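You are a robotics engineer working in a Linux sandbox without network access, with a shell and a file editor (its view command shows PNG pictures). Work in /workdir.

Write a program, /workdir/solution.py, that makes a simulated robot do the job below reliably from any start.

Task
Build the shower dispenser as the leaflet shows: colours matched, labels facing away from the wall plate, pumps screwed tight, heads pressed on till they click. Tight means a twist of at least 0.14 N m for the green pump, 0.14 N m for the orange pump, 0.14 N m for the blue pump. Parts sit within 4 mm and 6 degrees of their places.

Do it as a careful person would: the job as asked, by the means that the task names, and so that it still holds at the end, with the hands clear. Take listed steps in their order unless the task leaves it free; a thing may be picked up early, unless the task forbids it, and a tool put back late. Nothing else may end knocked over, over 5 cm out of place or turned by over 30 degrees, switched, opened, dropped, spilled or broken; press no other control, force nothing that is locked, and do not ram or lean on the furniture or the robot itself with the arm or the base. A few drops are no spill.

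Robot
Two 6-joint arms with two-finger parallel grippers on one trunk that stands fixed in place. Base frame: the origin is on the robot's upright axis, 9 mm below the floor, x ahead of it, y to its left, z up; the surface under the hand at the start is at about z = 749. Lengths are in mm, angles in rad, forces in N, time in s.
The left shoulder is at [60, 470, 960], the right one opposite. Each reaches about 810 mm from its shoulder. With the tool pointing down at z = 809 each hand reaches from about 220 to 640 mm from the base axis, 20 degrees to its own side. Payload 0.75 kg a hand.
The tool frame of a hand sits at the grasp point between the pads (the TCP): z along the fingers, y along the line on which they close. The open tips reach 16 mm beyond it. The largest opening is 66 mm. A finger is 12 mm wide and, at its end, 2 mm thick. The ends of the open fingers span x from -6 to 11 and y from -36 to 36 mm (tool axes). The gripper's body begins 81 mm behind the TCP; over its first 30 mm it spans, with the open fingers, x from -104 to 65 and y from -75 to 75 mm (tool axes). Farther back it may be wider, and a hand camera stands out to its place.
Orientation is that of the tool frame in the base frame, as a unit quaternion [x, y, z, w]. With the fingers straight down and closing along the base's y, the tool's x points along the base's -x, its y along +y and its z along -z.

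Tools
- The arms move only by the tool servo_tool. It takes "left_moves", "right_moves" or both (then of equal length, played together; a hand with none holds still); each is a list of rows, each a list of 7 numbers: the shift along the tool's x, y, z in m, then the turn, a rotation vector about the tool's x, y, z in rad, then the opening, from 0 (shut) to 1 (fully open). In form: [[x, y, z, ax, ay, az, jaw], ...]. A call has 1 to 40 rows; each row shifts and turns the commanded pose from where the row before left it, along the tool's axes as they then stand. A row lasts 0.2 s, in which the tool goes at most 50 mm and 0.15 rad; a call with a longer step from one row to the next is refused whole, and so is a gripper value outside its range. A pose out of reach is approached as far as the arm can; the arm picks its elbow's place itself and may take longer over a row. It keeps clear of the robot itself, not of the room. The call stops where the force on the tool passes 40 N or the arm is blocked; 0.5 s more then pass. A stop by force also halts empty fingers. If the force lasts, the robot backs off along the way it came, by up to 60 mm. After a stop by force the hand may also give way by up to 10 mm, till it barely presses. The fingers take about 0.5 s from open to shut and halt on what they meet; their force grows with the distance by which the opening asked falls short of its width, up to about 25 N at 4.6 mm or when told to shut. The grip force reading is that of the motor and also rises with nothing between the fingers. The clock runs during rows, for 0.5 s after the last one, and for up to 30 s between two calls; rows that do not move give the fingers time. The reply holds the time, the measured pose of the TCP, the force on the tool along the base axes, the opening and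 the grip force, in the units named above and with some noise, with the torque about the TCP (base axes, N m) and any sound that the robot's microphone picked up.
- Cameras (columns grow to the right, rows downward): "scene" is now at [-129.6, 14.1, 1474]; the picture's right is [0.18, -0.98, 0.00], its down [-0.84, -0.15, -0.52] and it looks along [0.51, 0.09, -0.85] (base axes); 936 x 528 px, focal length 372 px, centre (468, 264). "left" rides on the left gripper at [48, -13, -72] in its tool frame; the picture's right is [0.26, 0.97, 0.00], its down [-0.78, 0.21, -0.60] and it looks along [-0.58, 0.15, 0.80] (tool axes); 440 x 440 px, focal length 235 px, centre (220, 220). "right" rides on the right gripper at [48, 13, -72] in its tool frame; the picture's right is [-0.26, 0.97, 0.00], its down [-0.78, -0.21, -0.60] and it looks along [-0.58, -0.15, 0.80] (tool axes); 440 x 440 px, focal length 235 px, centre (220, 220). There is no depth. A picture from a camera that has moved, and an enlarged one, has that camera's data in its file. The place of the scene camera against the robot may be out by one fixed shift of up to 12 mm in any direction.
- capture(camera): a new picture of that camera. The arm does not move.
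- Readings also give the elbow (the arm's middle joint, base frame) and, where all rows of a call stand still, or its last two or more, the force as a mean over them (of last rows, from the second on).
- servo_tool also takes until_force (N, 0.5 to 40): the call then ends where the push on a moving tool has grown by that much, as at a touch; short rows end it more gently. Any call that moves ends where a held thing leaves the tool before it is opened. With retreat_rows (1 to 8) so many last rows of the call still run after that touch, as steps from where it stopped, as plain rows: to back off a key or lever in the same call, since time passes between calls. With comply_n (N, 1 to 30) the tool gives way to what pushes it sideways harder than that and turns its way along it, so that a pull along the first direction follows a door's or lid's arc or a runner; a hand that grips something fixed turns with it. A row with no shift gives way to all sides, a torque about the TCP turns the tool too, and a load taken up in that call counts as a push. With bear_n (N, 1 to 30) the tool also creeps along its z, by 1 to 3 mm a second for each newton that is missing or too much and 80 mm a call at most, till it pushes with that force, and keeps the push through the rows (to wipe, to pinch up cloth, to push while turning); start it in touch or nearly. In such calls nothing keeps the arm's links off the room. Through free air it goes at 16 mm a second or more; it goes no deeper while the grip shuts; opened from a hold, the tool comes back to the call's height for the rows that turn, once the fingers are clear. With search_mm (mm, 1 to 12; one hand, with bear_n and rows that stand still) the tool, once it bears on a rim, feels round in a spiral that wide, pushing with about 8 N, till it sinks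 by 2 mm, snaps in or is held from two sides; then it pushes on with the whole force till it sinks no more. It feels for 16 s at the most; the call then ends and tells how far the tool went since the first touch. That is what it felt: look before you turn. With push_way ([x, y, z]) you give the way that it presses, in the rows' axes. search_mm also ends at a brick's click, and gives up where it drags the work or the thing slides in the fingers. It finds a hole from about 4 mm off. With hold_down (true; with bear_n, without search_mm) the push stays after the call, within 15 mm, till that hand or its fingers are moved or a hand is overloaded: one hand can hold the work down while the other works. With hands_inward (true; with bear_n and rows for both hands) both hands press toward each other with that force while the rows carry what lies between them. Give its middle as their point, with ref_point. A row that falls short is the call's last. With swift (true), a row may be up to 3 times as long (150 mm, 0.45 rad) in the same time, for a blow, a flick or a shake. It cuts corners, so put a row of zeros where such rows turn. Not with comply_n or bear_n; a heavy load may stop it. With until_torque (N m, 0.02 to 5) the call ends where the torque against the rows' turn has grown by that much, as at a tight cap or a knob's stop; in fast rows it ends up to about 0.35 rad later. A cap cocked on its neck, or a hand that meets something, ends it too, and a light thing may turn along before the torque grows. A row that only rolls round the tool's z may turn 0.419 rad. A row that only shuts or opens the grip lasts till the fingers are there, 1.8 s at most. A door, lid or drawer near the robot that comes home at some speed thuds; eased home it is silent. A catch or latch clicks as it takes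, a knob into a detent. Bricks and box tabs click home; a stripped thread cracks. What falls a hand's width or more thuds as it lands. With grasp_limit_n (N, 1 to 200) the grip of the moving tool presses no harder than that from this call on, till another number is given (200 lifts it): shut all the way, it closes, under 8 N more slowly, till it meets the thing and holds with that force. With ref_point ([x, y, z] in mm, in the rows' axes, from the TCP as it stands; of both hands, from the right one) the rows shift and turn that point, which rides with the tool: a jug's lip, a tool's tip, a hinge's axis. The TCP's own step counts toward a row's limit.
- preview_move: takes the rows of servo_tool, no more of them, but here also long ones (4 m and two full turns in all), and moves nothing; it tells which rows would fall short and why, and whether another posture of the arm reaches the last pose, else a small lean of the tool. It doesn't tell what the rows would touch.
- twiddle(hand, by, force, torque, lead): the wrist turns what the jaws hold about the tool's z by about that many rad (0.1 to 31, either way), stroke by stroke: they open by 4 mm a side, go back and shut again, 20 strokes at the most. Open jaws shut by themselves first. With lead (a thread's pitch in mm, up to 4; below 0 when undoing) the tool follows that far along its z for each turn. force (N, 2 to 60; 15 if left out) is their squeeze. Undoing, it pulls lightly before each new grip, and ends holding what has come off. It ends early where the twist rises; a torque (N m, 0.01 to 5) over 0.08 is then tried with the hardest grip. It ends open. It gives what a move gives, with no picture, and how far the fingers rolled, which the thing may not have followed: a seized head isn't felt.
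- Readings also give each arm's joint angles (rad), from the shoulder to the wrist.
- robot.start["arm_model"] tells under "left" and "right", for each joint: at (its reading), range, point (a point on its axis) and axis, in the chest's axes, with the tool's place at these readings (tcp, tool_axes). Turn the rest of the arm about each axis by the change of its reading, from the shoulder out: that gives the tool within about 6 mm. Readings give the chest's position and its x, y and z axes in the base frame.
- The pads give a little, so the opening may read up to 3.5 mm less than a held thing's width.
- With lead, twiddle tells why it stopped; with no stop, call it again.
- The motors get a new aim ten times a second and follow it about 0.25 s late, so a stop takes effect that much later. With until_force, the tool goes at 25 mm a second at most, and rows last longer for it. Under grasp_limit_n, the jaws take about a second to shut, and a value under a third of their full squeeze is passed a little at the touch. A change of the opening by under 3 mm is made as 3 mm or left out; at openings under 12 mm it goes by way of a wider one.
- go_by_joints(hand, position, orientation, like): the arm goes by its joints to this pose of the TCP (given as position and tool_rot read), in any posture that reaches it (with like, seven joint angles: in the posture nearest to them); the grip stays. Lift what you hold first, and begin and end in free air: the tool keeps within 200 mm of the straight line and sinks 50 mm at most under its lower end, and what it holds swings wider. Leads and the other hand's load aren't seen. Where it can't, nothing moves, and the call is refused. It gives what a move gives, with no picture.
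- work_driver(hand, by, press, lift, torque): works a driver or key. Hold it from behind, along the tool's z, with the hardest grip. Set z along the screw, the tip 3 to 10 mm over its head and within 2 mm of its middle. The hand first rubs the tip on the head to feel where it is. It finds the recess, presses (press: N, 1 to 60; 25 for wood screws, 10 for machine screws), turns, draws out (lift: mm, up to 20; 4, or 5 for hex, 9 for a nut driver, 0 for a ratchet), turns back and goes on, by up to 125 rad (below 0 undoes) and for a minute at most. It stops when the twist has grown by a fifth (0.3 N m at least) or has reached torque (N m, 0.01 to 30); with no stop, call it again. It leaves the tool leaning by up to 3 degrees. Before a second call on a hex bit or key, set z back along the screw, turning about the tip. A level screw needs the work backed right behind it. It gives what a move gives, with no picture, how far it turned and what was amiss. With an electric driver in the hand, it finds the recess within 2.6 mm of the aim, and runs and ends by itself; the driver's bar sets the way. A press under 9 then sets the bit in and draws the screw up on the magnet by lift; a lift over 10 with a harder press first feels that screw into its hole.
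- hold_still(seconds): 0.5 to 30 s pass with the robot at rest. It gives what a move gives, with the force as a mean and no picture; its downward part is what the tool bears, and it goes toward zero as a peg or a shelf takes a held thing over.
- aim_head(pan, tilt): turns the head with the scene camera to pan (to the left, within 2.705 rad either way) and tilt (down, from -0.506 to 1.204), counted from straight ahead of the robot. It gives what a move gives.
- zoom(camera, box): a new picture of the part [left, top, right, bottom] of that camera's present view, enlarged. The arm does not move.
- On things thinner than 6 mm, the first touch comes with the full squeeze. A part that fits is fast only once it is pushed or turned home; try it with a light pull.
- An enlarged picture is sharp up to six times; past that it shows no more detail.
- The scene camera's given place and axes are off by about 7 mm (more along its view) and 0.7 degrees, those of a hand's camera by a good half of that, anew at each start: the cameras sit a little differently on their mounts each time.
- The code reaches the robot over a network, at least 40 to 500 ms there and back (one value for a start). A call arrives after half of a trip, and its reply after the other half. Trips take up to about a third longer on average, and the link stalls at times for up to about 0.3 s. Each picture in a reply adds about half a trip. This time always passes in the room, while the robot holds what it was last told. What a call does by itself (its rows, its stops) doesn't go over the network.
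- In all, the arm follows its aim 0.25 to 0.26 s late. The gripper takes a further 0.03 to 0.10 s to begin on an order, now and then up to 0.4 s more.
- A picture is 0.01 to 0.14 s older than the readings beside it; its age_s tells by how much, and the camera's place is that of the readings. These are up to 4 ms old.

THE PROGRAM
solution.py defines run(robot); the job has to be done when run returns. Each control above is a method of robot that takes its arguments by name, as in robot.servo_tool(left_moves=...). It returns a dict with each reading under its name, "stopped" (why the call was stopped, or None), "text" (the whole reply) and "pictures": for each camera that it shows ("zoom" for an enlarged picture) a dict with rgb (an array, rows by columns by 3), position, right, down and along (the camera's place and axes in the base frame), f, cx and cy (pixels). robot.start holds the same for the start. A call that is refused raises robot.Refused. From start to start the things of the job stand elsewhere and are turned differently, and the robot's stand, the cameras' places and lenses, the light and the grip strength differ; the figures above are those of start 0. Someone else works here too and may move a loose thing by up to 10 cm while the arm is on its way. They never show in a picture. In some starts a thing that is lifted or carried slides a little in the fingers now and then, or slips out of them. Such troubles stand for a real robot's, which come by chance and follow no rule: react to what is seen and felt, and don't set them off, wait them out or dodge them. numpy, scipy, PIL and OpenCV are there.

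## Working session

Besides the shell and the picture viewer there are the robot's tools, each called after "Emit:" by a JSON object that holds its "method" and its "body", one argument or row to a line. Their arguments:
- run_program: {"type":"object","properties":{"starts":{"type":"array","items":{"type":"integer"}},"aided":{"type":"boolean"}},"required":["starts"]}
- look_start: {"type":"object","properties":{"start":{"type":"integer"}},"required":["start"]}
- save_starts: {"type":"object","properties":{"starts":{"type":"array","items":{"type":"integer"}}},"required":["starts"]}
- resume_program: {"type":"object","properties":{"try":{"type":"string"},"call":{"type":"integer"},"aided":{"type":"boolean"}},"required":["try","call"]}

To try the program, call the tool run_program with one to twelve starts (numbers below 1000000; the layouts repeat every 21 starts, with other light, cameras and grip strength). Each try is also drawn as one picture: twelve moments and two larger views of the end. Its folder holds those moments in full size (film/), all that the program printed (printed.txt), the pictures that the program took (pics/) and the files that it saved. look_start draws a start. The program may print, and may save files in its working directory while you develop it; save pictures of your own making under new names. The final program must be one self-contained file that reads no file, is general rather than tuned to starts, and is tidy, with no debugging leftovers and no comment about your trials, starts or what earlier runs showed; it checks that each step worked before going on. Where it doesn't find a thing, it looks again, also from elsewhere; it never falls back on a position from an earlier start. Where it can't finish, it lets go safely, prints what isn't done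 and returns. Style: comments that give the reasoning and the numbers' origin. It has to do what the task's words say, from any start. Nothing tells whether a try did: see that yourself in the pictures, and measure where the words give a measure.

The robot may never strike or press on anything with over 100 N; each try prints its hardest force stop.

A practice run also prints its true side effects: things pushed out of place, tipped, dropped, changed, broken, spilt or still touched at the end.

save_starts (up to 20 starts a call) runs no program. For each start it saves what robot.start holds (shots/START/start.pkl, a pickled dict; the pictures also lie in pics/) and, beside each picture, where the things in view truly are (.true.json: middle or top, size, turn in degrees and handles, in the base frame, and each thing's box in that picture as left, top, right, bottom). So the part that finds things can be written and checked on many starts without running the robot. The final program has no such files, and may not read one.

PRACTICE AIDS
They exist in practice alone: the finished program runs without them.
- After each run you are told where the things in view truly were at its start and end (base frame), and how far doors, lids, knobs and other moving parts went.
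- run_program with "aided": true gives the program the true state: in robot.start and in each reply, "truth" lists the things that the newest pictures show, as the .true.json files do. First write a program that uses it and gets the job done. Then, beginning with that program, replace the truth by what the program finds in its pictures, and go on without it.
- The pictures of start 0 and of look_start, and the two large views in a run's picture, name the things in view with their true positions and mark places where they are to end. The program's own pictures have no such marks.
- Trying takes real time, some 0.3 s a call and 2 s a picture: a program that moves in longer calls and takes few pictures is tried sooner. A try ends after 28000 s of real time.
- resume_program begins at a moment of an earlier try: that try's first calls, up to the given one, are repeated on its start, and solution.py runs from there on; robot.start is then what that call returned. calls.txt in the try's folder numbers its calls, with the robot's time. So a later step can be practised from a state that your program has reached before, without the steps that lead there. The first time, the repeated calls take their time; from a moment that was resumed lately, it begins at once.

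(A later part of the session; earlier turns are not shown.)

Emit:
{"method": "run_program", "body": {
  "starts": [209,211,212,213,214,215,216,217,218,219]
}}

```text
start 209: the program ran to its end; ended at 1432 s after 785 calls; force stops 0; side effects: none; picture: runs/090_start209/film.png
truly, at the start (base frame, mm): dispenser bracket middle [605.0, -80.0, 775.0], turned 67.0 degrees; shampoo bottle middle [664.0, 296.0, 813.0], turned 15.0 degrees; green collar middle [398.0, -36.0, 745.0], turned 153.0 degrees; conditioner bottle middle [495.0, 134.0, 813.0], turned 8.0 degrees; orange collar middle [581.0, 285.0, 745.0], turned 36.0 degrees; body wash bottle middle [620.0, 125.0, 813.0], turned 75.0 degrees; blue collar middle [273.0, 389.0, 745.0], turned 68.0 degrees; neck plate middle [357.0, 149.0, 748.0], turned -115.0 degrees; green pump middle [465.0, -285.0, 752.0], turned -106.0 degrees; green pump head middle [443.0, -205.0, 749.0], turned -89.0 degrees; orange pump middle [474.0, -495.0, 752.0], turned 0.0 degrees; orange pump head middle [396.0, -387.0, 749.0], turned -75.0 degrees; blue pump middle [430.0, -147.0, 752.0], turned 2.0 degrees; blue pump head middle [551.0, -366.0, 749.0], turned 30.0 degrees
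truly, at the end (base frame, mm): dispenser bracket middle [320.0, 143.0, 775.0], turned 90.0 degrees; shampoo bottle middle [323.0, 67.0, 817.0], turned 90.0 degrees; green collar middle [323.0, 68.0, 868.0], turned 161.0 degrees; conditioner bottle middle [322.0, 143.0, 817.0], turned 89.0 degrees; orange collar middle [322.0, 143.0, 868.0], turned 31.0 degrees; body wash bottle middle [322.0, 218.0, 817.0], turned 89.0 degrees; blue collar middle [322.0, 217.0, 868.0], turned -38.0 degrees; neck plate middle [322.0, 142.0, 855.0], turned -90.0 degrees; green pump middle [323.0, 67.0, 837.0], turned -10.0 degrees; green pump head middle [335.0, 67.0, 913.0], turned 90.0 degrees; orange pump middle [322.0, 143.0, 837.0], turned -71.0 degrees; orange pump head middle [333.0, 144.0, 913.0], turned 92.0 degrees; blue pump middle [322.0, 218.0, 837.0], turned 66.0 degrees; blue pump head middle [333.0, 218.0, 913.0], turned 92.0 degrees
The dispenser is built.

start 211: the program ran to its end; ended at 1536 s after 894 calls; force stops 1, the hardest at 44 N; side effects: none; picture: runs/090_start211/film.png
truly, at the start (base frame, mm): dispenser bracket middle [586.0, -101.0, 782.0], turned 116.0 degrees; shampoo bottle middle [567.0, 359.0, 820.0], turned -20.0 degrees; green collar middle [632.0, 240.0, 752.0], turned -168.0 degrees; conditioner bottle middle [548.0, 80.0, 820.0], turned 163.0 degrees; orange collar middle [400.0, 301.0, 752.0], turned -175.0 degrees; body wash bottle middle [451.0, 124.0, 820.0], turned -92.0 degrees; blue collar middle [309.0, 330.0, 752.0], turned 23.0 degrees; neck plate middle [304.0, 81.0, 755.0], turned -86.0 degrees; green pump middle [375.0, -308.0, 759.0], turned 152.0 degrees; green pump head middle [465.0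, -212.0, 756.0], turned -39.0 degrees; orange pump middle [365.0, -185.0, 759.0], turned -89.0 degrees; orange pump head middle [455.0, -275.0, 756.0], turned 73.0 degrees; blue pump middle [330.0, -367.0, 759.0], turned 133.0 degrees; blue pump head middle [406.0, -26.0, 756.0], turned 151.0 degrees; dispenser leaflet middle [789.0, -147.0, 880.0], turned -88.0 degrees
truly, at the end (base frame, mm): dispenser bracket middle [432.0, 156.0, 782.0], turned 44.0 degrees; shampoo bottle middle [380.0, 102.0, 824.0], turned 44.0 degrees; green collar middle [381.0, 102.0, 875.0], turned 153.0 degrees; conditioner bottle middle [434.0, 154.0, 824.0], turned 44.0 degrees; orange collar middle [434.0, 154.0, 875.0], turned -70.0 degrees; body wash bottle middle [487.0, 206.0, 824.0], turned 44.0 degrees; blue collar middle [488.0, 206.0, 875.0], turned 156.0 degrees; neck plate middle [435.0, 154.0, 862.0], turned -136.0 degrees; green pump middle [380.0, 102.0, 844.0], turned -68.0 degrees; green pump head middle [388.0, 94.0, 920.0], turned 44.0 degrees; orange pump middle [434.0, 154.0, 844.0], turned 25.0 degrees; orange pump head middle [442.0, 146.0, 920.0], turned 46.0 degrees; blue pump middle [487.0, 206.0, 844.0], turned 139.0 degrees; blue pump head middle [495.0, 198.0, 920.0], turned 44.0 degrees
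Trying to put the orange collar on: the orange collar has moved
The dispenser is built.

start 212: the program ran to its end; ended at 3866 s after 1701 calls; force stops 24, the hardest at 96 N; side effects: none; picture: runs/090_start212/film.png
truly, at the start (base frame, mm): dispenser bracket middle [512.0, -599.0, 785.0], turned -146.0 degrees; shampoo bottle middle [590.0, -289.0, 822.0], turned -55.0 degrees; green collar middle [571.0, -65.0, 754.0], turned 115.0 degrees; conditioner bottle middle [740.0, -313.0, 822.0], turned -10.0 degrees; orange collar middle [389.0, -354.0, 754.0], turned 119.0 degrees; body wash bottle middle [650.0, -465.0, 822.0], turned -15.0 degrees; blue collar middle [491.0, -476.0, 754.0], turned -68.0 degrees; neck plate middle [335.0, -587.0, 758.0], turned -153.0 degrees; green pump middle [270.0, -576.0, 769.0], turned 34.0 degrees; green pump head middle [539.0, -347.0, 759.0], turned 110.0 degrees; orange pump middle [184.0, -666.0, 762.0], turned -29.0 degrees; orange pump head middle [378.0, -763.0, 759.0], turned -57.0 degrees; blue pump middle [275.0, -849.0, 762.0], turned 52.0 degrees; blue pump head middle [110.0, -746.0, 759.0], turned -33.0 degrees
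truly, at the end (base frame, mm): dispenser bracket middle [434.0, -239.0, 785.0], turned 45.0 degrees; shampoo bottle middle [381.0, -294.0, 826.0], turned 44.0 degrees; green collar middle [382.0, -293.0, 877.0], turned -168.0 degrees; conditioner bottle middle [435.0, -240.0, 826.0], turned 43.0 degrees; orange collar middle [435.0, -241.0, 877.0], turned -20.0 degrees; body wash bottle middle [488.0, -188.0, 826.0], turned 43.0 degrees; blue collar middle [488.0, -188.0, 877.0], turned -133.0 degrees; neck plate middle [435.0, -240.0, 865.0], turned -135.0 degrees; green pump middle [381.0, -294.0, 847.0], turned -77.0 degrees; green pump head middle [390.0, -302.0, 922.0], turned 46.0 degrees; orange pump middle [435.0, -240.0, 847.0], turned 133.0 degrees; orange pump head middle [378.0, -763.0, 759.0], turned -57.0 degrees; blue pump middle [488.0, -188.0, 847.0], turned 152.0 degrees; blue pump head middle [110.0, -746.0, 759.0], turned -33.0 degrees; dispenser leaflet middle [656.0, -742.0, 882.0], turned -132.0 degrees
Trying to put the orange bottle in: the orange bottle is nowhere to be seen
Trying to put the blue pump in: the blue pump is nowhere to be seen
Trying to put the blue pump in: the blue pump is nowhere to be seen
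Trying to put the blue pump in: the blue pump is nowhere to be seen
Trying to put the blue pump in: the blue pump is nowhere to be seen
Trying to put the blue pump in: the blue pump is nowhere to be seen
Trying to press the orange head on: the right arm was stopped: stopped in row 34 (right hand): the force on the tool passed its limit at 64 N (the readings are from after the stop); the commanded pose is now the measured one
Trying to press the orange head on: the right arm was stopped: stopped in row 34 (right hand): the force on the tool passed its limit at 64 N (the readings are from after the stop); the commanded pose is now the measured one
Trying to press the orange head on: the right arm was stopped: stopped in row 33 (right hand): the force on the tool passed its limit at 66 N (the readings are from after the stop); the commanded pose is now the measured one
Trying to press the orange head on: the right arm was stopped: stopped in row 33 (right hand): the force on the tool passed its limit at 44 N (the readings are from after the stop); the commanded pose is now the measured one
Trying to press the orange head on: the right arm was stopped: stopped in row 30 (right hand): the force on the tool passed its limit at 43 N (the readings are from after the stop); the commanded pose is now the measured one
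Trying to press the orange head on: the right arm was stopped: stopped in row 33 (right hand): the force on the tool passed its limit at 46 N (the readings are from after the stop); the commanded pose is now the measured one
Trying to press the orange head on: the right arm was stopped: stopped in row 34 (right hand): the force on the tool passed its limit at 57 N (the readings are from after the stop); the commanded pose is now the measured one
Trying to press the orange head on: the right arm was stopped: stopped in row 30 (right hand): the force on the tool passed its limit at 40 N (the readings are from after the stop); the commanded pose is now the measured one
Trying to press the orange head on: the right arm was stopped: stopped in row 33 (right hand): the force on the tool passed its limit at 40 N (the readings are from after the stop); the commanded pose is now the measured one
Not done: press the orange head on, press the blue head on

start 213: the program ran to its end; ended at 1557 s after 860 calls; force stops 0; side effects: none; picture: runs/090_start213/film.png
truly, at the start (base frame, mm): dispenser bracket middle [530.0, 6.0, 779.0], turned -82.0 degrees; shampoo bottle middle [416.0, 208.0, 817.0], turned -64.0 degrees; green collar middle [334.0, 53.0, 749.0], turned 170.0 degrees; conditioner bottle middle [441.0, 394.0, 817.0], turned 151.0 degrees; orange collar middle [325.0, 213.0, 749.0], turned -116.0 degrees; body wash bottle middle [676.0, 76.0, 817.0], turned 51.0 degrees; blue collar middle [603.0, 295.0, 749.0], turned 140.0 degrees; neck plate middle [412.0, -86.0, 752.0], turned -104.0 degrees; green pump middle [576.0, -538.0, 756.0], turned 178.0 degrees; green pump head middle [489.0, -277.0, 753.0], turned -145.0 degrees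; orange pump middle [356.0, -177.0, 756.0], turned 77.0 degrees; orange pump head middle [741.0, -145.0, 753.0], turned 90.0 degrees; blue pump middle [404.0, -188.0, 765.0], turned -151.0 degrees; blue pump head middle [513.0, -390.0, 753.0], turned -169.0 degrees
truly, at the end (base frame, mm): dispenser bracket middle [434.0, 265.0, 779.0], turned -30.0 degrees; shampoo bottle middle [367.0, 301.0, 821.0], turned -30.0 degrees; green collar middle [368.0, 301.0, 872.0], turned 71.0 degrees; conditioner bottle middle [433.0, 263.0, 821.0], turned -31.0 degrees; orange collar middle [434.0, 263.0, 872.0], turned -41.0 degrees; body wash bottle middle [498.0, 226.0, 821.0], turned -31.0 degrees; blue collar middle [498.0, 226.0, 872.0], turned 149.0 degrees; neck plate middle [434.0, 263.0, 859.0], turned 150.0 degrees; green pump middle [367.0, 301.0, 841.0], turned 81.0 degrees; green pump head middle [361.0, 291.0, 917.0], turned -31.0 degrees; orange pump middle [433.0, 263.0, 841.0], turned 99.0 degrees; orange pump head middle [428.0, 253.0, 917.0], turned -29.0 degrees; blue pump middle [498.0, 226.0, 841.0], turned 78.0 degrees; blue pump head middle [493.0, 216.0, 917.0], turned -28.0 degrees
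The dispenser is built.

start 214: the program ran to its end; ended at 1337 s after 844 calls; force stops 0; side effects: none; picture: runs/090_start214/film.png
truly, at the start (base frame, mm): dispenser bracket middle [475.0, -60.0, 768.0], turned 1.0 degrees; shampoo bottle middle [317.0, 155.0, 806.0], turned -155.0 degrees; green collar middle [505.0, -179.0, 738.0], turned -7.0 degrees; conditioner bottle middle [406.0, 153.0, 806.0], turned 103.0 degrees; orange collar middle [566.0, 38.0, 738.0], turned -86.0 degrees; body wash bottle middle [372.0, 57.0, 806.0], turned -108.0 degrees; blue collar middle [493.0, 267.0, 738.0], turned 118.0 degrees; neck plate middle [367.0, -225.0, 741.0], turned -129.0 degrees; green pump middle [411.0, -592.0, 745.0], turned -169.0 degrees; green pump head middle [323.0, -520.0, 742.0], turned 158.0 degrees; orange pump middle [511.0, -194.0, 747.0], turned -27.0 degrees; orange pump head middle [565.0, -404.0, 742.0], turned 65.0 degrees; blue pump middle [320.0, -536.0, 754.0], turned -69.0 degrees; blue pump head middle [501.0, -245.0, 742.0], turned 112.0 degrees; dispenser leaflet middle [736.0, -159.0, 866.0], turned -88.0 degrees
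truly, at the end (base frame, mm): dispenser bracket middle [323.0, -138.0, 768.0], turned -105.0 degrees; shampoo bottle middle [340.0, -66.0, 810.0], turned -107.0 degrees; green collar middle [341.0, -67.0, 861.0], turned 82.0 degrees; conditioner bottle middle [321.0, -139.0, 810.0], turned -106.0 degrees; orange collar middle [320.0, -139.0, 861.0], turned -105.0 degrees; body wash bottle middle [300.0, -211.0, 810.0], turned -106.0 degrees; blue collar middle [300.0, -211.0, 861.0], turned 16.0 degrees; neck plate middle [320.0, -139.0, 848.0], turned -106.0 degrees; green pump middle [340.0, -66.0, 831.0], turned -57.0 degrees; green pump head middle [329.0, -62.0, 906.0], turned -107.0 degrees; orange pump middle [321.0, -139.0, 830.0], turned -29.0 degrees; orange pump head middle [310.0, -136.0, 906.0], turned -105.0 degrees; blue pump middle [300.0, -211.0, 830.0], turned -31.0 degrees; blue pump head middle [289.0, -208.0, 906.0], turned -104.0 degrees
The dispenser is built.

start 215: the program ran to its end; ended at 1367 s after 789 calls; force stops 0; side effects: none; picture: runs/090_start215/film.png
truly, at the start (base frame, mm): dispenser bracket middle [400.0, 127.0, 768.0], turned 148.0 degrees; shampoo bottle middle [582.0, 125.0, 805.0], turned 141.0 degrees; green collar middle [598.0, 265.0, 737.0], turned -168.0 degrees; conditioner bottle middle [569.0, 468.0, 805.0], turned -14.0 degrees; orange collar middle [309.0, 450.0, 737.0], turned -38.0 degrees; body wash bottle middle [387.0, 565.0, 805.0], turned -153.0 degrees; blue collar middle [388.0, 306.0, 737.0], turned 55.0 degrees; neck plate middle [420.0, -124.0, 741.0], turned 10.0 degrees; green pump middle [538.0, -438.0, 744.0], turned 157.0 degrees; green pump head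 middle [417.0, -381.0, 742.0], turned 25.0 degrees; orange pump middle [383.0, -166.0, 751.0], turned -112.0 degrees; orange pump head middle [360.0, -16.0, 742.0], turned 97.0 degrees; blue pump middle [483.0, -402.0, 745.0], turned 126.0 degrees; blue pump head middle [554.0, -336.0, 742.0], turned 120.0 degrees
truly, at the end (base frame, mm): dispenser bracket middle [393.0, 190.0, 768.0], turned -166.0 degrees; shampoo bottle middle [466.0, 210.0, 809.0], turned -168.0 degrees; green collar middle [465.0, 209.0, 860.0], turned 92.0 degrees; conditioner bottle middle [393.0, 192.0, 809.0], turned -167.0 degrees; orange collar middle [393.0, 191.0, 860.0], turned 3.0 degrees; body wash bottle middle [319.0, 174.0, 809.0], turned -168.0 degrees; blue collar middle [319.0, 174.0, 860.0], turned -44.0 degrees; neck plate middle [392.0, 191.0, 848.0], turned 14.0 degrees; green pump middle [466.0, 210.0, 830.0], turned 98.0 degrees; green pump head middle [463.0, 221.0, 905.0], turned -165.0 degrees; orange pump middle [393.0, 192.0, 830.0], turned -111.0 degrees; orange pump head middle [390.0, 203.0, 905.0], turned -166.0 degrees; blue pump middle [319.0, 174.0, 830.0], turned -92.0 degrees; blue pump head middle [316.0, 185.0, 905.0], turned -166.0 degrees
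Trying to put the neck plate on: the plate has left the fingers
The dispenser is built.

start 216: the program ran to its end; ended at 1311 s after 807 calls; force stops 0; side effects: none; picture: runs/090_start216/film.png
truly, at the start (base frame, mm): dispenser bracket middle [381.0, -89.0, 765.0], turned 84.0 degrees; shampoo bottle middle [568.0, 443.0, 803.0], turned 81.0 degrees; green collar middle [345.0, 302.0, 735.0], turned -141.0 degrees; conditioner bottle middle [249.0, 367.0, 803.0], turned -113.0 degrees; orange collar middle [520.0, 199.0, 735.0], turned 139.0 degrees; body wash bottle middle [488.0, 102.0, 803.0], turned 176.0 degrees; blue collar middle [476.0, -25.0, 735.0], turned 174.0 degrees; neck plate middle [241.0, 123.0, 738.0], turned 85.0 degrees; green pump middle [293.0, -125.0, 742.0], turned 137.0 degrees; green pump head middle [334.0, -275.0, 739.0], turned 13.0 degrees; orange pump middle [408.0, -414.0, 742.0], turned -47.0 degrees; orange pump head middle [356.0, -412.0, 739.0], turned 91.0 degrees; blue pump middle [582.0, -289.0, 742.0], turned 157.0 degrees; blue pump head middle [332.0, 117.0, 739.0], turned 95.0 degrees
truly, at the end (base frame, mm): dispenser bracket middle [474.0, 358.0, 765.0], turned -31.0 degrees; shampoo bottle middle [408.0, 395.0, 807.0], turned -31.0 degrees; green collar middle [409.0, 394.0, 858.0], turned -102.0 degrees; conditioner bottle middle [473.0, 356.0, 807.0], turned -31.0 degrees; orange collar middle [473.0, 356.0, 858.0], turned -163.0 degrees; body wash bottle middle [539.0, 318.0, 807.0], turned -32.0 degrees; blue collar middle [539.0, 318.0, 858.0], turned -98.0 degrees; neck plate middle [474.0, 356.0, 845.0], turned 150.0 degrees; green pump middle [408.0, 395.0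, 827.0], turned 163.0 degrees; green pump head middle [402.0, 385.0, 903.0], turned -32.0 degrees; orange pump middle [473.0, 356.0, 827.0], turned -163.0 degrees; orange pump head middle [467.0, 347.0, 903.0], turned -31.0 degrees; blue pump middle [539.0, 318.0, 827.0], turned -160.0 degrees; blue pump head middle [533.0, 308.0, 903.0], turned -31.0 degrees
The dispenser is built.

start 217: the program ran to its end; ended at 2195 s after 949 calls; force stops 0; side effects: disp green pump on the floor; picture: runs/090_start217/film.png
truly, at the start (base frame, mm): dispenser bracket middle [450.0, -45.0, 772.0], turned -89.0 degrees; shampoo bottle middle [508.0, 161.0, 810.0], turned -53.0 degrees; green collar middle [423.0, 128.0, 742.0], turned -14.0 degrees; conditioner bottle middle [483.0, 272.0, 810.0], turned 104.0 degrees; orange collar middle [612.0, 338.0, 742.0], turned 8.0 degrees; body wash bottle middle [584.0, -87.0, 810.0], turned -90.0 degrees; blue collar middle [354.0, 245.0, 742.0], turned 107.0 degrees; neck plate middle [308.0, 49.0, 745.0], turned 91.0 degrees; green pump middle [577.0, -371.0, 749.0], turned -133.0 degrees; green pump head middle [366.0, -341.0, 746.0], turned 45.0 degrees; orange pump middle [304.0, -384.0, 749.0], turned 1.0 degrees; orange pump head middle [260.0, -148.0, 746.0], turned 162.0 degrees; blue pump middle [266.0, -69.0, 749.0], turned -147.0 degrees; blue pump head middle [581.0, -198.0, 746.0], turned 14.0 degrees
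truly, at the end (base frame, mm): dispenser bracket middle [390.0, -197.0, 772.0], turned 45.0 degrees; shampoo bottle middle [338.0, -250.0, 814.0], turned 44.0 degrees; green collar middle [338.0, -250.0, 865.0], turned -146.0 degrees; conditioner bottle middle [391.0, -197.0, 814.0], turned 45.0 degrees; orange collar middle [391.0, -198.0, 865.0], turned 12.0 degrees; body wash bottle middle [445.0, -145.0, 814.0], turned 44.0 degrees; blue collar middle [444.0, -146.0, 865.0], turned -7.0 degrees; neck plate middle [391.0, -197.0, 852.0], turned -136.0 degrees; green pump head middle [366.0, -341.0, 746.0], turned 45.0 degrees; orange pump middle [304.0, -388.0, 749.0], turned -66.0 degrees; orange pump head middle [258.0, -148.0, 746.0], turned 162.0 degrees; blue pump middle [266.0, -69.0, 749.0], turned -147.0 degrees; blue pump head middle [581.0, -198.0, 746.0], turned 14.0 degrees
Trying to put the green collar on: the green collar has moved
Trying to put the green pump in: the green pump is not at its place
Trying to put the green pump in: the green pump is nowhere to be seen
Trying to put the green pump in: the green pump is nowhere to be seen
Trying to put the green pump in: the green pump is nowhere to be seen
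Trying to put the green pump in: the green pump is nowhere to be seen
Trying to put the green pump in: the green pump is nowhere to be seen
Trying to put the green pump in: the green pump is nowhere to be seen
Trying to put the green pump in: the green pump is nowhere to be seen
Trying to put the green pump in: the green pump is nowhere to be seen
Not done: put the green pump in, put the orange pump in, put the blue pump in, screw the green pump tight, screw the orange pump tight, screw the blue pump tight, press the green head on, press the orange head on, press the blue head on

start 218: the program ran to its end; ended at 1282 s after 798 calls; force stops 0; side effects: none; picture: runs/090_start218/film.png
truly, at the start (base frame, mm): dispenser bracket middle [553.0, -83.0, 766.0], turned 104.0 degrees; shampoo bottle middle [593.0, 234.0, 804.0], turned -6.0 degrees; green collar middle [412.0, 137.0, 736.0], turned -20.0 degrees; conditioner bottle middle [341.0, 225.0, 804.0], turned -8.0 degrees; orange collar middle [418.0, 335.0, 736.0], turned -57.0 degrees; body wash bottle middle [558.0, 89.0, 804.0], turned -165.0 degrees; blue collar middle [645.0, 385.0, 736.0], turned -7.0 degrees; neck plate middle [333.0, -12.0, 739.0], turned 113.0 degrees; green pump middle [196.0, -448.0, 743.0], turned -147.0 degrees; green pump head middle [532.0, -278.0, 740.0], turned -99.0 degrees; orange pump middle [326.0, -256.0, 743.0], turned -58.0 degrees; orange pump head middle [390.0, -544.0, 740.0], turned -32.0 degrees; blue pump middle [385.0, -378.0, 743.0], turned -175.0 degrees
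truly, at the end (base frame, mm): dispenser bracket middle [373.0, -92.0, 766.0], turned 118.0 degrees; shampoo bottle middle [410.0, -157.0, 808.0], turned 117.0 degrees; green collar middle [411.0, -156.0, 859.0], turned 45.0 degrees; conditioner bottle middle [375.0, -90.0, 808.0], turned 118.0 degrees; orange collar middle [375.0, -90.0, 859.0], turned 35.0 degrees; body wash bottle middle [340.0, -24.0, 808.0], turned 118.0 degrees; blue collar middle [341.0, -24.0, 859.0], turned -55.0 degrees; neck plate middle [376.0, -90.0, 846.0], turned 118.0 degrees; green pump middle [410.0, -157.0, 828.0], turned -103.0 degrees; green pump head middle [420.0, -151.0, 904.0], turned 119.0 degrees; orange pump middle [375.0, -90.0, 828.0], turned 159.0 degrees; orange pump head middle [385.0, -85.0, 904.0], turned 118.0 degrees; blue pump middle [340.0, -24.0, 828.0], turned -81.0 degrees; blue pump head middle [350.0, -19.0, 904.0], turned 119.0 degrees
The dispenser is built.

start 219: the program ran to its end; ended at 1374 s after 833 calls; force stops 0; side effects: none; picture: runs/090_start219/film.png
truly, at the start (base frame, mm): dispenser bracket middle [505.0, -20.0, 783.0], turned 180.0 degrees; shampoo bottle middle [561.0, 394.0, 821.0], turned 97.0 degrees; green collar middle [388.0, 54.0, 753.0], turned -160.0 degrees; conditioner bottle middle [333.0, 325.0, 821.0], turned 124.0 degrees; orange collar middle [606.0, 146.0, 753.0], turned -30.0 degrees; body wash bottle middle [519.0, 181.0, 821.0], turned -1.0 degrees; blue collar middle [556.0, 247.0, 753.0], turned 4.0 degrees; neck plate middle [287.0, 123.0, 756.0], turned 95.0 degrees; green pump middle [454.0, -568.0, 760.0], turned 29.0 degrees; green pump head middle [441.0, -213.0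, 757.0], turned -25.0 degrees; orange pump middle [280.0, -170.0, 760.0], turned -156.0 degrees; orange pump head middle [311.0, -511.0, 757.0], turned -38.0 degrees; blue pump middle [304.0, -394.0, 760.0], turned 177.0 degrees; blue pump head middle [424.0, -418.0, 757.0], turned -16.0 degrees; dispenser leaflet middle [786.0, -24.0, 881.0], turned -87.0 degrees
truly, at the end (base frame, mm): dispenser bracket middle [347.0, -162.0, 783.0], turned 74.0 degrees; shampoo bottle middle [329.0, -234.0, 825.0], turned 74.0 degrees; green collar middle [328.0, -234.0, 876.0], turned -37.0 degrees; conditioner bottle middle [349.0, -163.0, 825.0], turned 74.0 degrees; orange collar middle [349.0, -163.0, 876.0], turned -80.0 degrees; body wash bottle middle [369.0, -91.0, 825.0], turned 74.0 degrees; blue collar middle [369.0, -90.0, 876.0], turned -115.0 degrees; neck plate middle [349.0, -163.0, 863.0], turned 74.0 degrees; green pump middle [329.0, -234.0, 845.0], turned 151.0 degrees; green pump head middle [340.0, -237.0, 921.0], turned 77.0 degrees; orange pump middle [349.0, -163.0, 845.0], turned 175.0 degrees; orange pump head middle [360.0, -166.0, 921.0], turned 76.0 degrees; blue pump middle [369.0, -91.0, 845.0], turned 85.0 degrees; blue pump head middle [380.0, -94.0, 921.0], turned 75.0 degrees
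Trying to put the blue collar on: the blue collar has turned too far in the fingers
The dispenser is built.
```

```bash
cd /workdir; ls; ls runs | tail -15; du -sh runs; wc -l src/*.py; ls shots | wc -l; ls shots | tr '\n' ' '
```

```text
__pycache__
dev
layouts.py
pics
runs
shots
solution.py
src
src_v1
src_v11
src_v12
src_v2
src_v3
src_v4
src_v5
src_v6
src_v7
src_v8
src_v9
start0
089_start205
089_start206
089_start207
089_start208
089_start210
090_start209
090_start211
090_start212
090_start213
090_start214
090_start215
090_start216
090_start217
090_start218
090_start219
2.3G	runs
    21 src/00_head.py
    96 src/10_geometry.py
   242 src/20_shapes.py
   295 src/30_vision.py
    61 src/40_kinematics.py
   155 src/50_world.py
    76 src/55_parts.py
   331 src/60_sight.py
   174 src/65_arm.py
   101 src/70_room.py
   237 src/75_grasps.py
   165 src/78_scout.py
   267 src/80_handler.py
   551 src/90_job.py
  2772 total
100
0 1 10 1008 1009 1010 1011 1012 1013 1014 1015 1016 1017 1018 1019 1020 1021 1022 1023 1024 1025 1026 1027 1029 1030 1031 1032 1033 1034 1035 1036 1037 1038 1039 1040 1041 1042 1043 1044 1045 1046 1047 1048 1050 1051 1052 1053 1054 1055 1056 1057 1058 1059 1060 1061 1062 1063 1064 1065 1066 1067 1068 1069 1071 1072 1073 1074 1075 1076 1077 1078 1079 1080 1081 1082 1083 1084 1085 1086 1087 1088 1089 1090 11 12 13 14 15 16 17 18 19 2 3 4 5 6 7 8 9 
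```

```bash
cd /workdir; cat runs/090_start212/printed.txt | cut -c1-200 | head -80; echo ------; cat runs/090_start217/printed.txt | cut -c1-200 | head -40
```

```text
Trying to put the orange bottle in: the orange bottle is nowhere to be seen
Trying to put the orange bottle in: no grasp takes the orange bottle to its place
Trying to put the orange bottle in: the orange bottle is nowhere to be seen
Trying to put the orange bottle in: the orange bottle is nowhere to be seen
Trying to put the orange bottle in: the orange bottle is nowhere to be seen
Trying to put the blue pump in: the blue pump is nowhere to be seen
Trying to put the blue pump in: the blue pump is nowhere to be seen
Trying to put the blue pump in: the blue pump is nowhere to be seen
Trying to put the blue pump in: the blue pump is nowhere to be seen
Trying to put the blue pump in: the blue pump is nowhere to be seen
Trying to press the orange head on: the right arm was stopped: stopped in row 34 (right hand): the force on the tool passed its limit at 64 N (the readings are from after the stop); the commanded pose
Trying to press the orange head on: the right arm was stopped: stopped in row 34 (right hand): the force on the tool passed its limit at 64 N (the readings are from after the stop); the commanded pose
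Trying to press the orange head on: the right arm was stopped: stopped in row 33 (right hand): the force on the tool passed its limit at 66 N (the readings are from after the stop); the commanded pose
Trying to press the orange head on: the right arm was stopped: stopped in row 33 (right hand): the force on the tool passed its limit at 44 N (the readings are from after the stop); the commanded pose
Trying to press the orange head on: the right arm was stopped: stopped in row 30 (right hand): the force on the tool passed its limit at 43 N (the readings are from after the stop); the commanded pose
Trying to press the orange head on: the right arm was stopped: stopped in row 33 (right hand): the force on the tool passed its limit at 46 N (the readings are from after the stop); the commanded pose
Trying to press the orange head on: the right arm was stopped: stopped in row 34 (right hand): the force on the tool passed its limit at 57 N (the readings are from after the stop); the commanded pose
Trying to press the orange head on: the right arm was stopped: stopped in row 30 (right hand): the force on the tool passed its limit at 40 N (the readings are from after the stop); the commanded pose
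Trying to press the orange head on: the right arm was stopped: stopped in row 33 (right hand): the force on the tool passed its limit at 40 N (the readings are from after the stop); the commanded pose
Not done: press the orange head on, press the blue head on
------
Trying to put the green collar on: the green collar has moved
Trying to put the green pump in: the green pump is not at its place
Trying to put the green pump in: the green pump is nowhere to be seen
Trying to put the green pump in: the green pump is nowhere to be seen
Trying to put the green pump in: the green pump is nowhere to be seen
Trying to put the green pump in: the green pump is nowhere to be seen
Trying to put the green pump in: the green pump is nowhere to be seen
Trying to put the green pump in: the green pump is nowhere to be seen
Trying to put the green pump in: the green pump is nowhere to be seen
Trying to put the green pump in: the green pump is nowhere to be seen
Not done: put the green pump in, put the orange pump in, put the blue pump in, screw the green pump tight, screw the orange pump tight, screw the blue pump tight, press the green head on, press the or
```

```bash
cd /workdir; cat src/00_head.py src/50_world.py src/55_parts.py
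```

```text
"""Builds the shower dispenser in the leaflet's order: bottles, neck plate, collars, pumps, heads.

The parts are located by fitting the outlines of simple solid models to the pictures. One Kalman
filter holds the poses of all parts together with the errors of the arms and cameras, so every
picture also calibrates the robot. A regrasp planner picks the arm and the grasp for each part, and
every step is checked by sight before the next one begins.

Lengths are in mm, angles in rad, forces in N. A pose is a 4 x 4 matrix; a twist is a small change
of pose, as three shifts followed by a rotation vector.
"""
import collections
import contextlib
import functools
import itertools
import operator
import re

import cv2
import numpy as np
from scipy.spatial.transform import Rotation


# ---------------------------------------------------------------------------------------------
# The map: one Kalman filter over the parts' poses and the errors of arms and cameras.
# Its frame is the base frame, levelled with the table.
# ---------------------------------------------------------------------------------------------

FREE = 1e3  # a standard deviation that leaves a direction open


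class Filter:
    """Holds the joint covariance; each node keeps its own mean and owns a slice of the state."""

    SIZE = 162  # two arms of 24 numbers, and 6 each for three cameras, the table and 15 things

    def __init__(self):
        self.nodes, self.used, self.covariance = [], 0, np.zeros((self.SIZE, self.SIZE))

    def add(self, node, sigma):
        node.slot = slice(self.used, self.used + len(sigma))
        node.rows = np.eye(self.SIZE)[node.slot]
        self.covariance[node.slot, node.slot] = np.diag(np.square(sigma))
        self.used += len(sigma)
        self.nodes.append(node)

    def doubt(self, rows):
        return rows @ self.covariance @ rows.T

    def update(self, rows, info, pull):
        """Takes in evidence, in information form, on the six quantities rows @ state."""
        gain = self.covariance @ rows.T @ np.linalg.inv(np.eye(6) + info @ self.doubt(rows))
        self.covariance -= gain @ info @ rows @ self.covariance
        self.covariance = (self.covariance + self.covariance.T) / 2
        for node in self.nodes:
            node.nudge(gain[node.slot] @ pull)

    def redefine(self, slot, rows):
        """From now on the state's slot stands for rows @ state."""
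        change = np.eye(self.SIZE)
        change[slot] = rows
        self.covariance = change @ self.covariance @ change.T

    def loosen(self, part, sigma, frame=None):
        """The part, with all that rides on it, may have moved by sigma along and about a frame's axes."""
        rows = part.rows.T @ part.stirred(part.pivot if frame is None else frame, sigma)
        self.covariance += rows @ rows.T

    def reset(self, part, holder, local, sigma):
        """Forgets where the part was, and puts it at this pose on a holder, or, with none, in the map."""
        part.local, part.holder = local, holder
        self.redefine(part.slot, 0 * part.rows)
        self.covariance[part.slot, part.slot] = np.diag(part.shows * sigma) ** 2

    def reframe(self, node, change):
        """What was seen of the node holds, but its own frame is taken to be turned or shifted by this much."""
        self.redefine(node.slot, adjoint(inverse(change)) @ node.rows)
        node.local = node.local @ change

    def hand_over(self, node, holder):
        """From now on the node rides with this holder, or, with none, stays where it is."""
        T, rows = relative(node, holder) if holder else node.locate()
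        self.redefine(node.slot, rows)
        node.local, node.holder = T, holder

    def pin(self, node, reference, wanted, sigma):
        """The node is at this pose in the reference's frame, within sigma along and about that frame's axes."""
        T, rows = relative(node, reference)
        axes = upright_axes(T) / sigma
        self.update(rows, axes @ axes.T, axes @ axes.T @ to_twist(inverse(T) @ wanted))


def relative(node, reference):
    """Pose of a node in another's frame, and the rows that give its error twist from the state."""
    (T, rows), (base, base_rows) = node.locate(), reference.locate()
    T = inverse(base) @ T
    return T, rows - adjoint(inverse(T)) @ base_rows


class Body:
    """A node with a pose of its own: in the map, or on its holder, which is a hand or the part that it sits on."""

    def __init__(self, kalman, local, sigma):
        self.local, self.holder = local, None
        kalman.add(self, sigma)

    def nudge(self, twist):
        self.local = self.local @ from_twist(twist)

    def locate(self):
        if self.holder is None:
            return self.local, self.rows
        T, rows = self.holder.locate()
        return T @ self.local, self.rows + adjoint(inverse(self.local)) @ rows

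    @property
    def pose(self):
        return self.holder.pose @ self.local if self.holder else self.local


class ArmModel:
    """Where an arm's tool truly is, given the joint angles that are read.

    The errors are an offset and a give under load for each joint, and a twist of the whole arm. Against
    measured poses these leave about 0.4 mm and 0.1 degrees; that rest, the play, is drawn anew as the arm moves.
    """

    OFFSET, GIVE, BASE, PLAY = (slice(k, k + 6) for k in range(0, 24, 6))
    PLAY_SIGMA = np.array([0.4] * 3 + [0.002] * 3)

    def __init__(self, kalman, side, q):
        self.kalman, self.side, self.q, self.errors = kalman, side, q, np.zeros(24)
        self.shoulder = shift(60, -470 * side, 960)
        self._located = None
        kalman.add(self, np.r_[0.015, 0.02, 0.02, 0.03, 0.03, 0.04, 0, 0.002, 0.004, 0.012, 0.012, 0,
                               [7] * 3, [0.004] * 3, self.PLAY_SIGMA])

    def nudge(self, change):
        self.errors, self._located = self.errors + change, None

    def _base(self):
        return self.shoulder @ from_twist(self.errors[self.BASE]) @ inverse(self.shoulder)

    def _bend(self, q):
        return self.errors[self.OFFSET] + self.errors[self.GIVE] * weight_torques(self.side, q)

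    def true_chain(self, q):
        """True joint points and tool pose at the read angles q."""
        points, _, tool = chain(self.side, q + self._bend(q))
        return carry(self._base(), points), self._base() @ tool @ from_twist(self.errors[self.PLAY])

    def locate(self):
        if self._located is None:
            points, axes, tool = chain(self.side, self.q + self._bend(self.q))
            screws = adjoint(inverse(tool)) @ np.c_[np.cross(points, axes), axes].T
            rows = np.c_[screws, screws * weight_torques(self.side, self.q),
                         adjoint(inverse(tool) @ self.shoulder), np.eye(6)]
            self._located = self.true_chain(self.q)[1], rows @ self.rows
        return self._located

    @property
    def pose(self):
        return self.locate()[0]

    def solve(self, tools):
        """The angles to be read with the tool truly at these poses; for an array, the give is taken as it is now."""
        q = joints_for(self.side, inverse(self._base()) @ tools @ inverse(from_twist(self.errors[self.PLAY])))
        return q - self._bend(q - self._bend(q) if q.ndim == 1 else self.q)

    def moved_to(self, q):
        kept = np.exp(-np.linalg.norm(q - self.q) / 0.5 - 0.03)
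        slot = slice(self.slot.stop - 6, self.slot.stop)
        self.kalman.redefine(slot, kept * self.rows[self.PLAY])
        self.kalman.covariance[slot, slot] += np.diag(self.PLAY_SIGMA ** 2) * (1 - kept ** 2)
        self.errors[self.PLAY] *= kept
        self.q, self._located = q, None


# ---------------------------------------------------------------------------------------------
# The things on the table
# ---------------------------------------------------------------------------------------------

# Standard deviations of a thing's pose about a way of resting, along and about the table's axes.
FLAT = np.array([FREE, FREE, 0.1, 0.001, 0.001, FREE])
PROPPED = np.array([FREE, FREE, 10, 0.2, 0.2, FREE])


def resting(shape, rotation):
    """The shape so turned, with its lowest point on the table."""
    return shift(z=-carry(rotation, shape.skin)[:, 2].min()) @ rotation


class Part(Body):
    """rests lists the ways the part can lie on the table, the usual one first."""

    def __init__(self, kalman, kind, material, shape, rests=(np.eye(4),), anchor=None):
        super().__init__(kalman, np.eye(4), np.zeros(6))
        self.kind, self.material, self.shape = kind, material, shape
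        self.name = f"{COLOURS[material]} {kind}" if material in COLOURS else kind
        self.rests = [resting(shape, rotation) for rotation in rests]
        self.anchor = shape.middle if anchor is None else np.array(anchor)  # the middle of its coloured patch
        self.round = kind in ("collar", "pump")
        self.shows = np.r_[np.ones(5), 0 if self.round else 1]
        self.known, self.movable = False, kind != "rack"  # the rack is bolted down

    def without_spin(self, covariance):
        """No picture shows a round part's turn about its axis, so that turn is kept as it is."""
        return covariance * np.outer(self.shows, self.shows)

    def stirred(self, frame, sigma):
        """A root of the covariance that comes of moving it by sigma along and about a frame's axes."""
        return self.shows[:, None] * adjoint(inverse(self.pose) @ frame) * sigma

    @property
    def in_hand(self):
        return isinstance(self.holder, ArmModel)

    @property
    def footing(self):
        """The lowest part of the stack that it sits on."""
        return self.holder.footing if isinstance(self.holder, Part) else self

    @property
    def pivot(self):
        """The frame about which it moves unseen: the hand that holds it, or the map's axes on its own axis."""
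        if self.in_hand:
            return self.holder.pose @ shift(TIP_SIDE, 0, 10)
        return shift(*carry(self.pose, self.anchor * (0, 0, 1)))

    @property
    def item(self):
        return self.shape, self.pose

    def surroundings(self, margin):
        """The corners, in the map, of a box round the part."""
        return carry(self.pose, self.shape.corners + margin * CUBE)


def make_parts(kalman):
    """All things, large before small: what is found early explains the patches that it covers."""
    on_side = [turn("y", np.pi / 2) @ turn("z", a) for a in full_circle(4)]
    parts = [Part(kalman, "bottle", c, bottle_shape(c), [np.eye(4), *on_side]) for c in COLOURS]
    parts += [Part(kalman, "rack", WHITE, rack_shape(), anchor=(0, 0, 120)),
              Part(kalman, "bracket", METAL, bracket_shape()),
              Part(kalman, "plate", METAL, plate_shape())]
    # A pump lies on its cap and the end of its tube, which slopes it by 0.13 rad.
    parts += [Part(kalman, "pump", c, pump_shape(c), [turn("y", np.pi / 2 - 0.13)], (0, 0, 10)) for c in COLOURS]
    parts += [Part(kalman, "collar", c, collar_shape(c), [np.eye(4), on_side[0]]) for c in COLOURS]
    # A head that has fallen over lies on its side, rolled by 0.2 rad onto its spout, or on its top.
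    fallen = [turn("y", side * np.pi / 2) @ turn("z", side * 0.2) for side in (-1, 1)] + [turn("y", np.pi)]
    parts += [Part(kalman, "head", c, head_shape(c), [np.eye(4), *fallen]) for c in COLOURS]
    return {(part.kind, part.material): part for part in parts}
```

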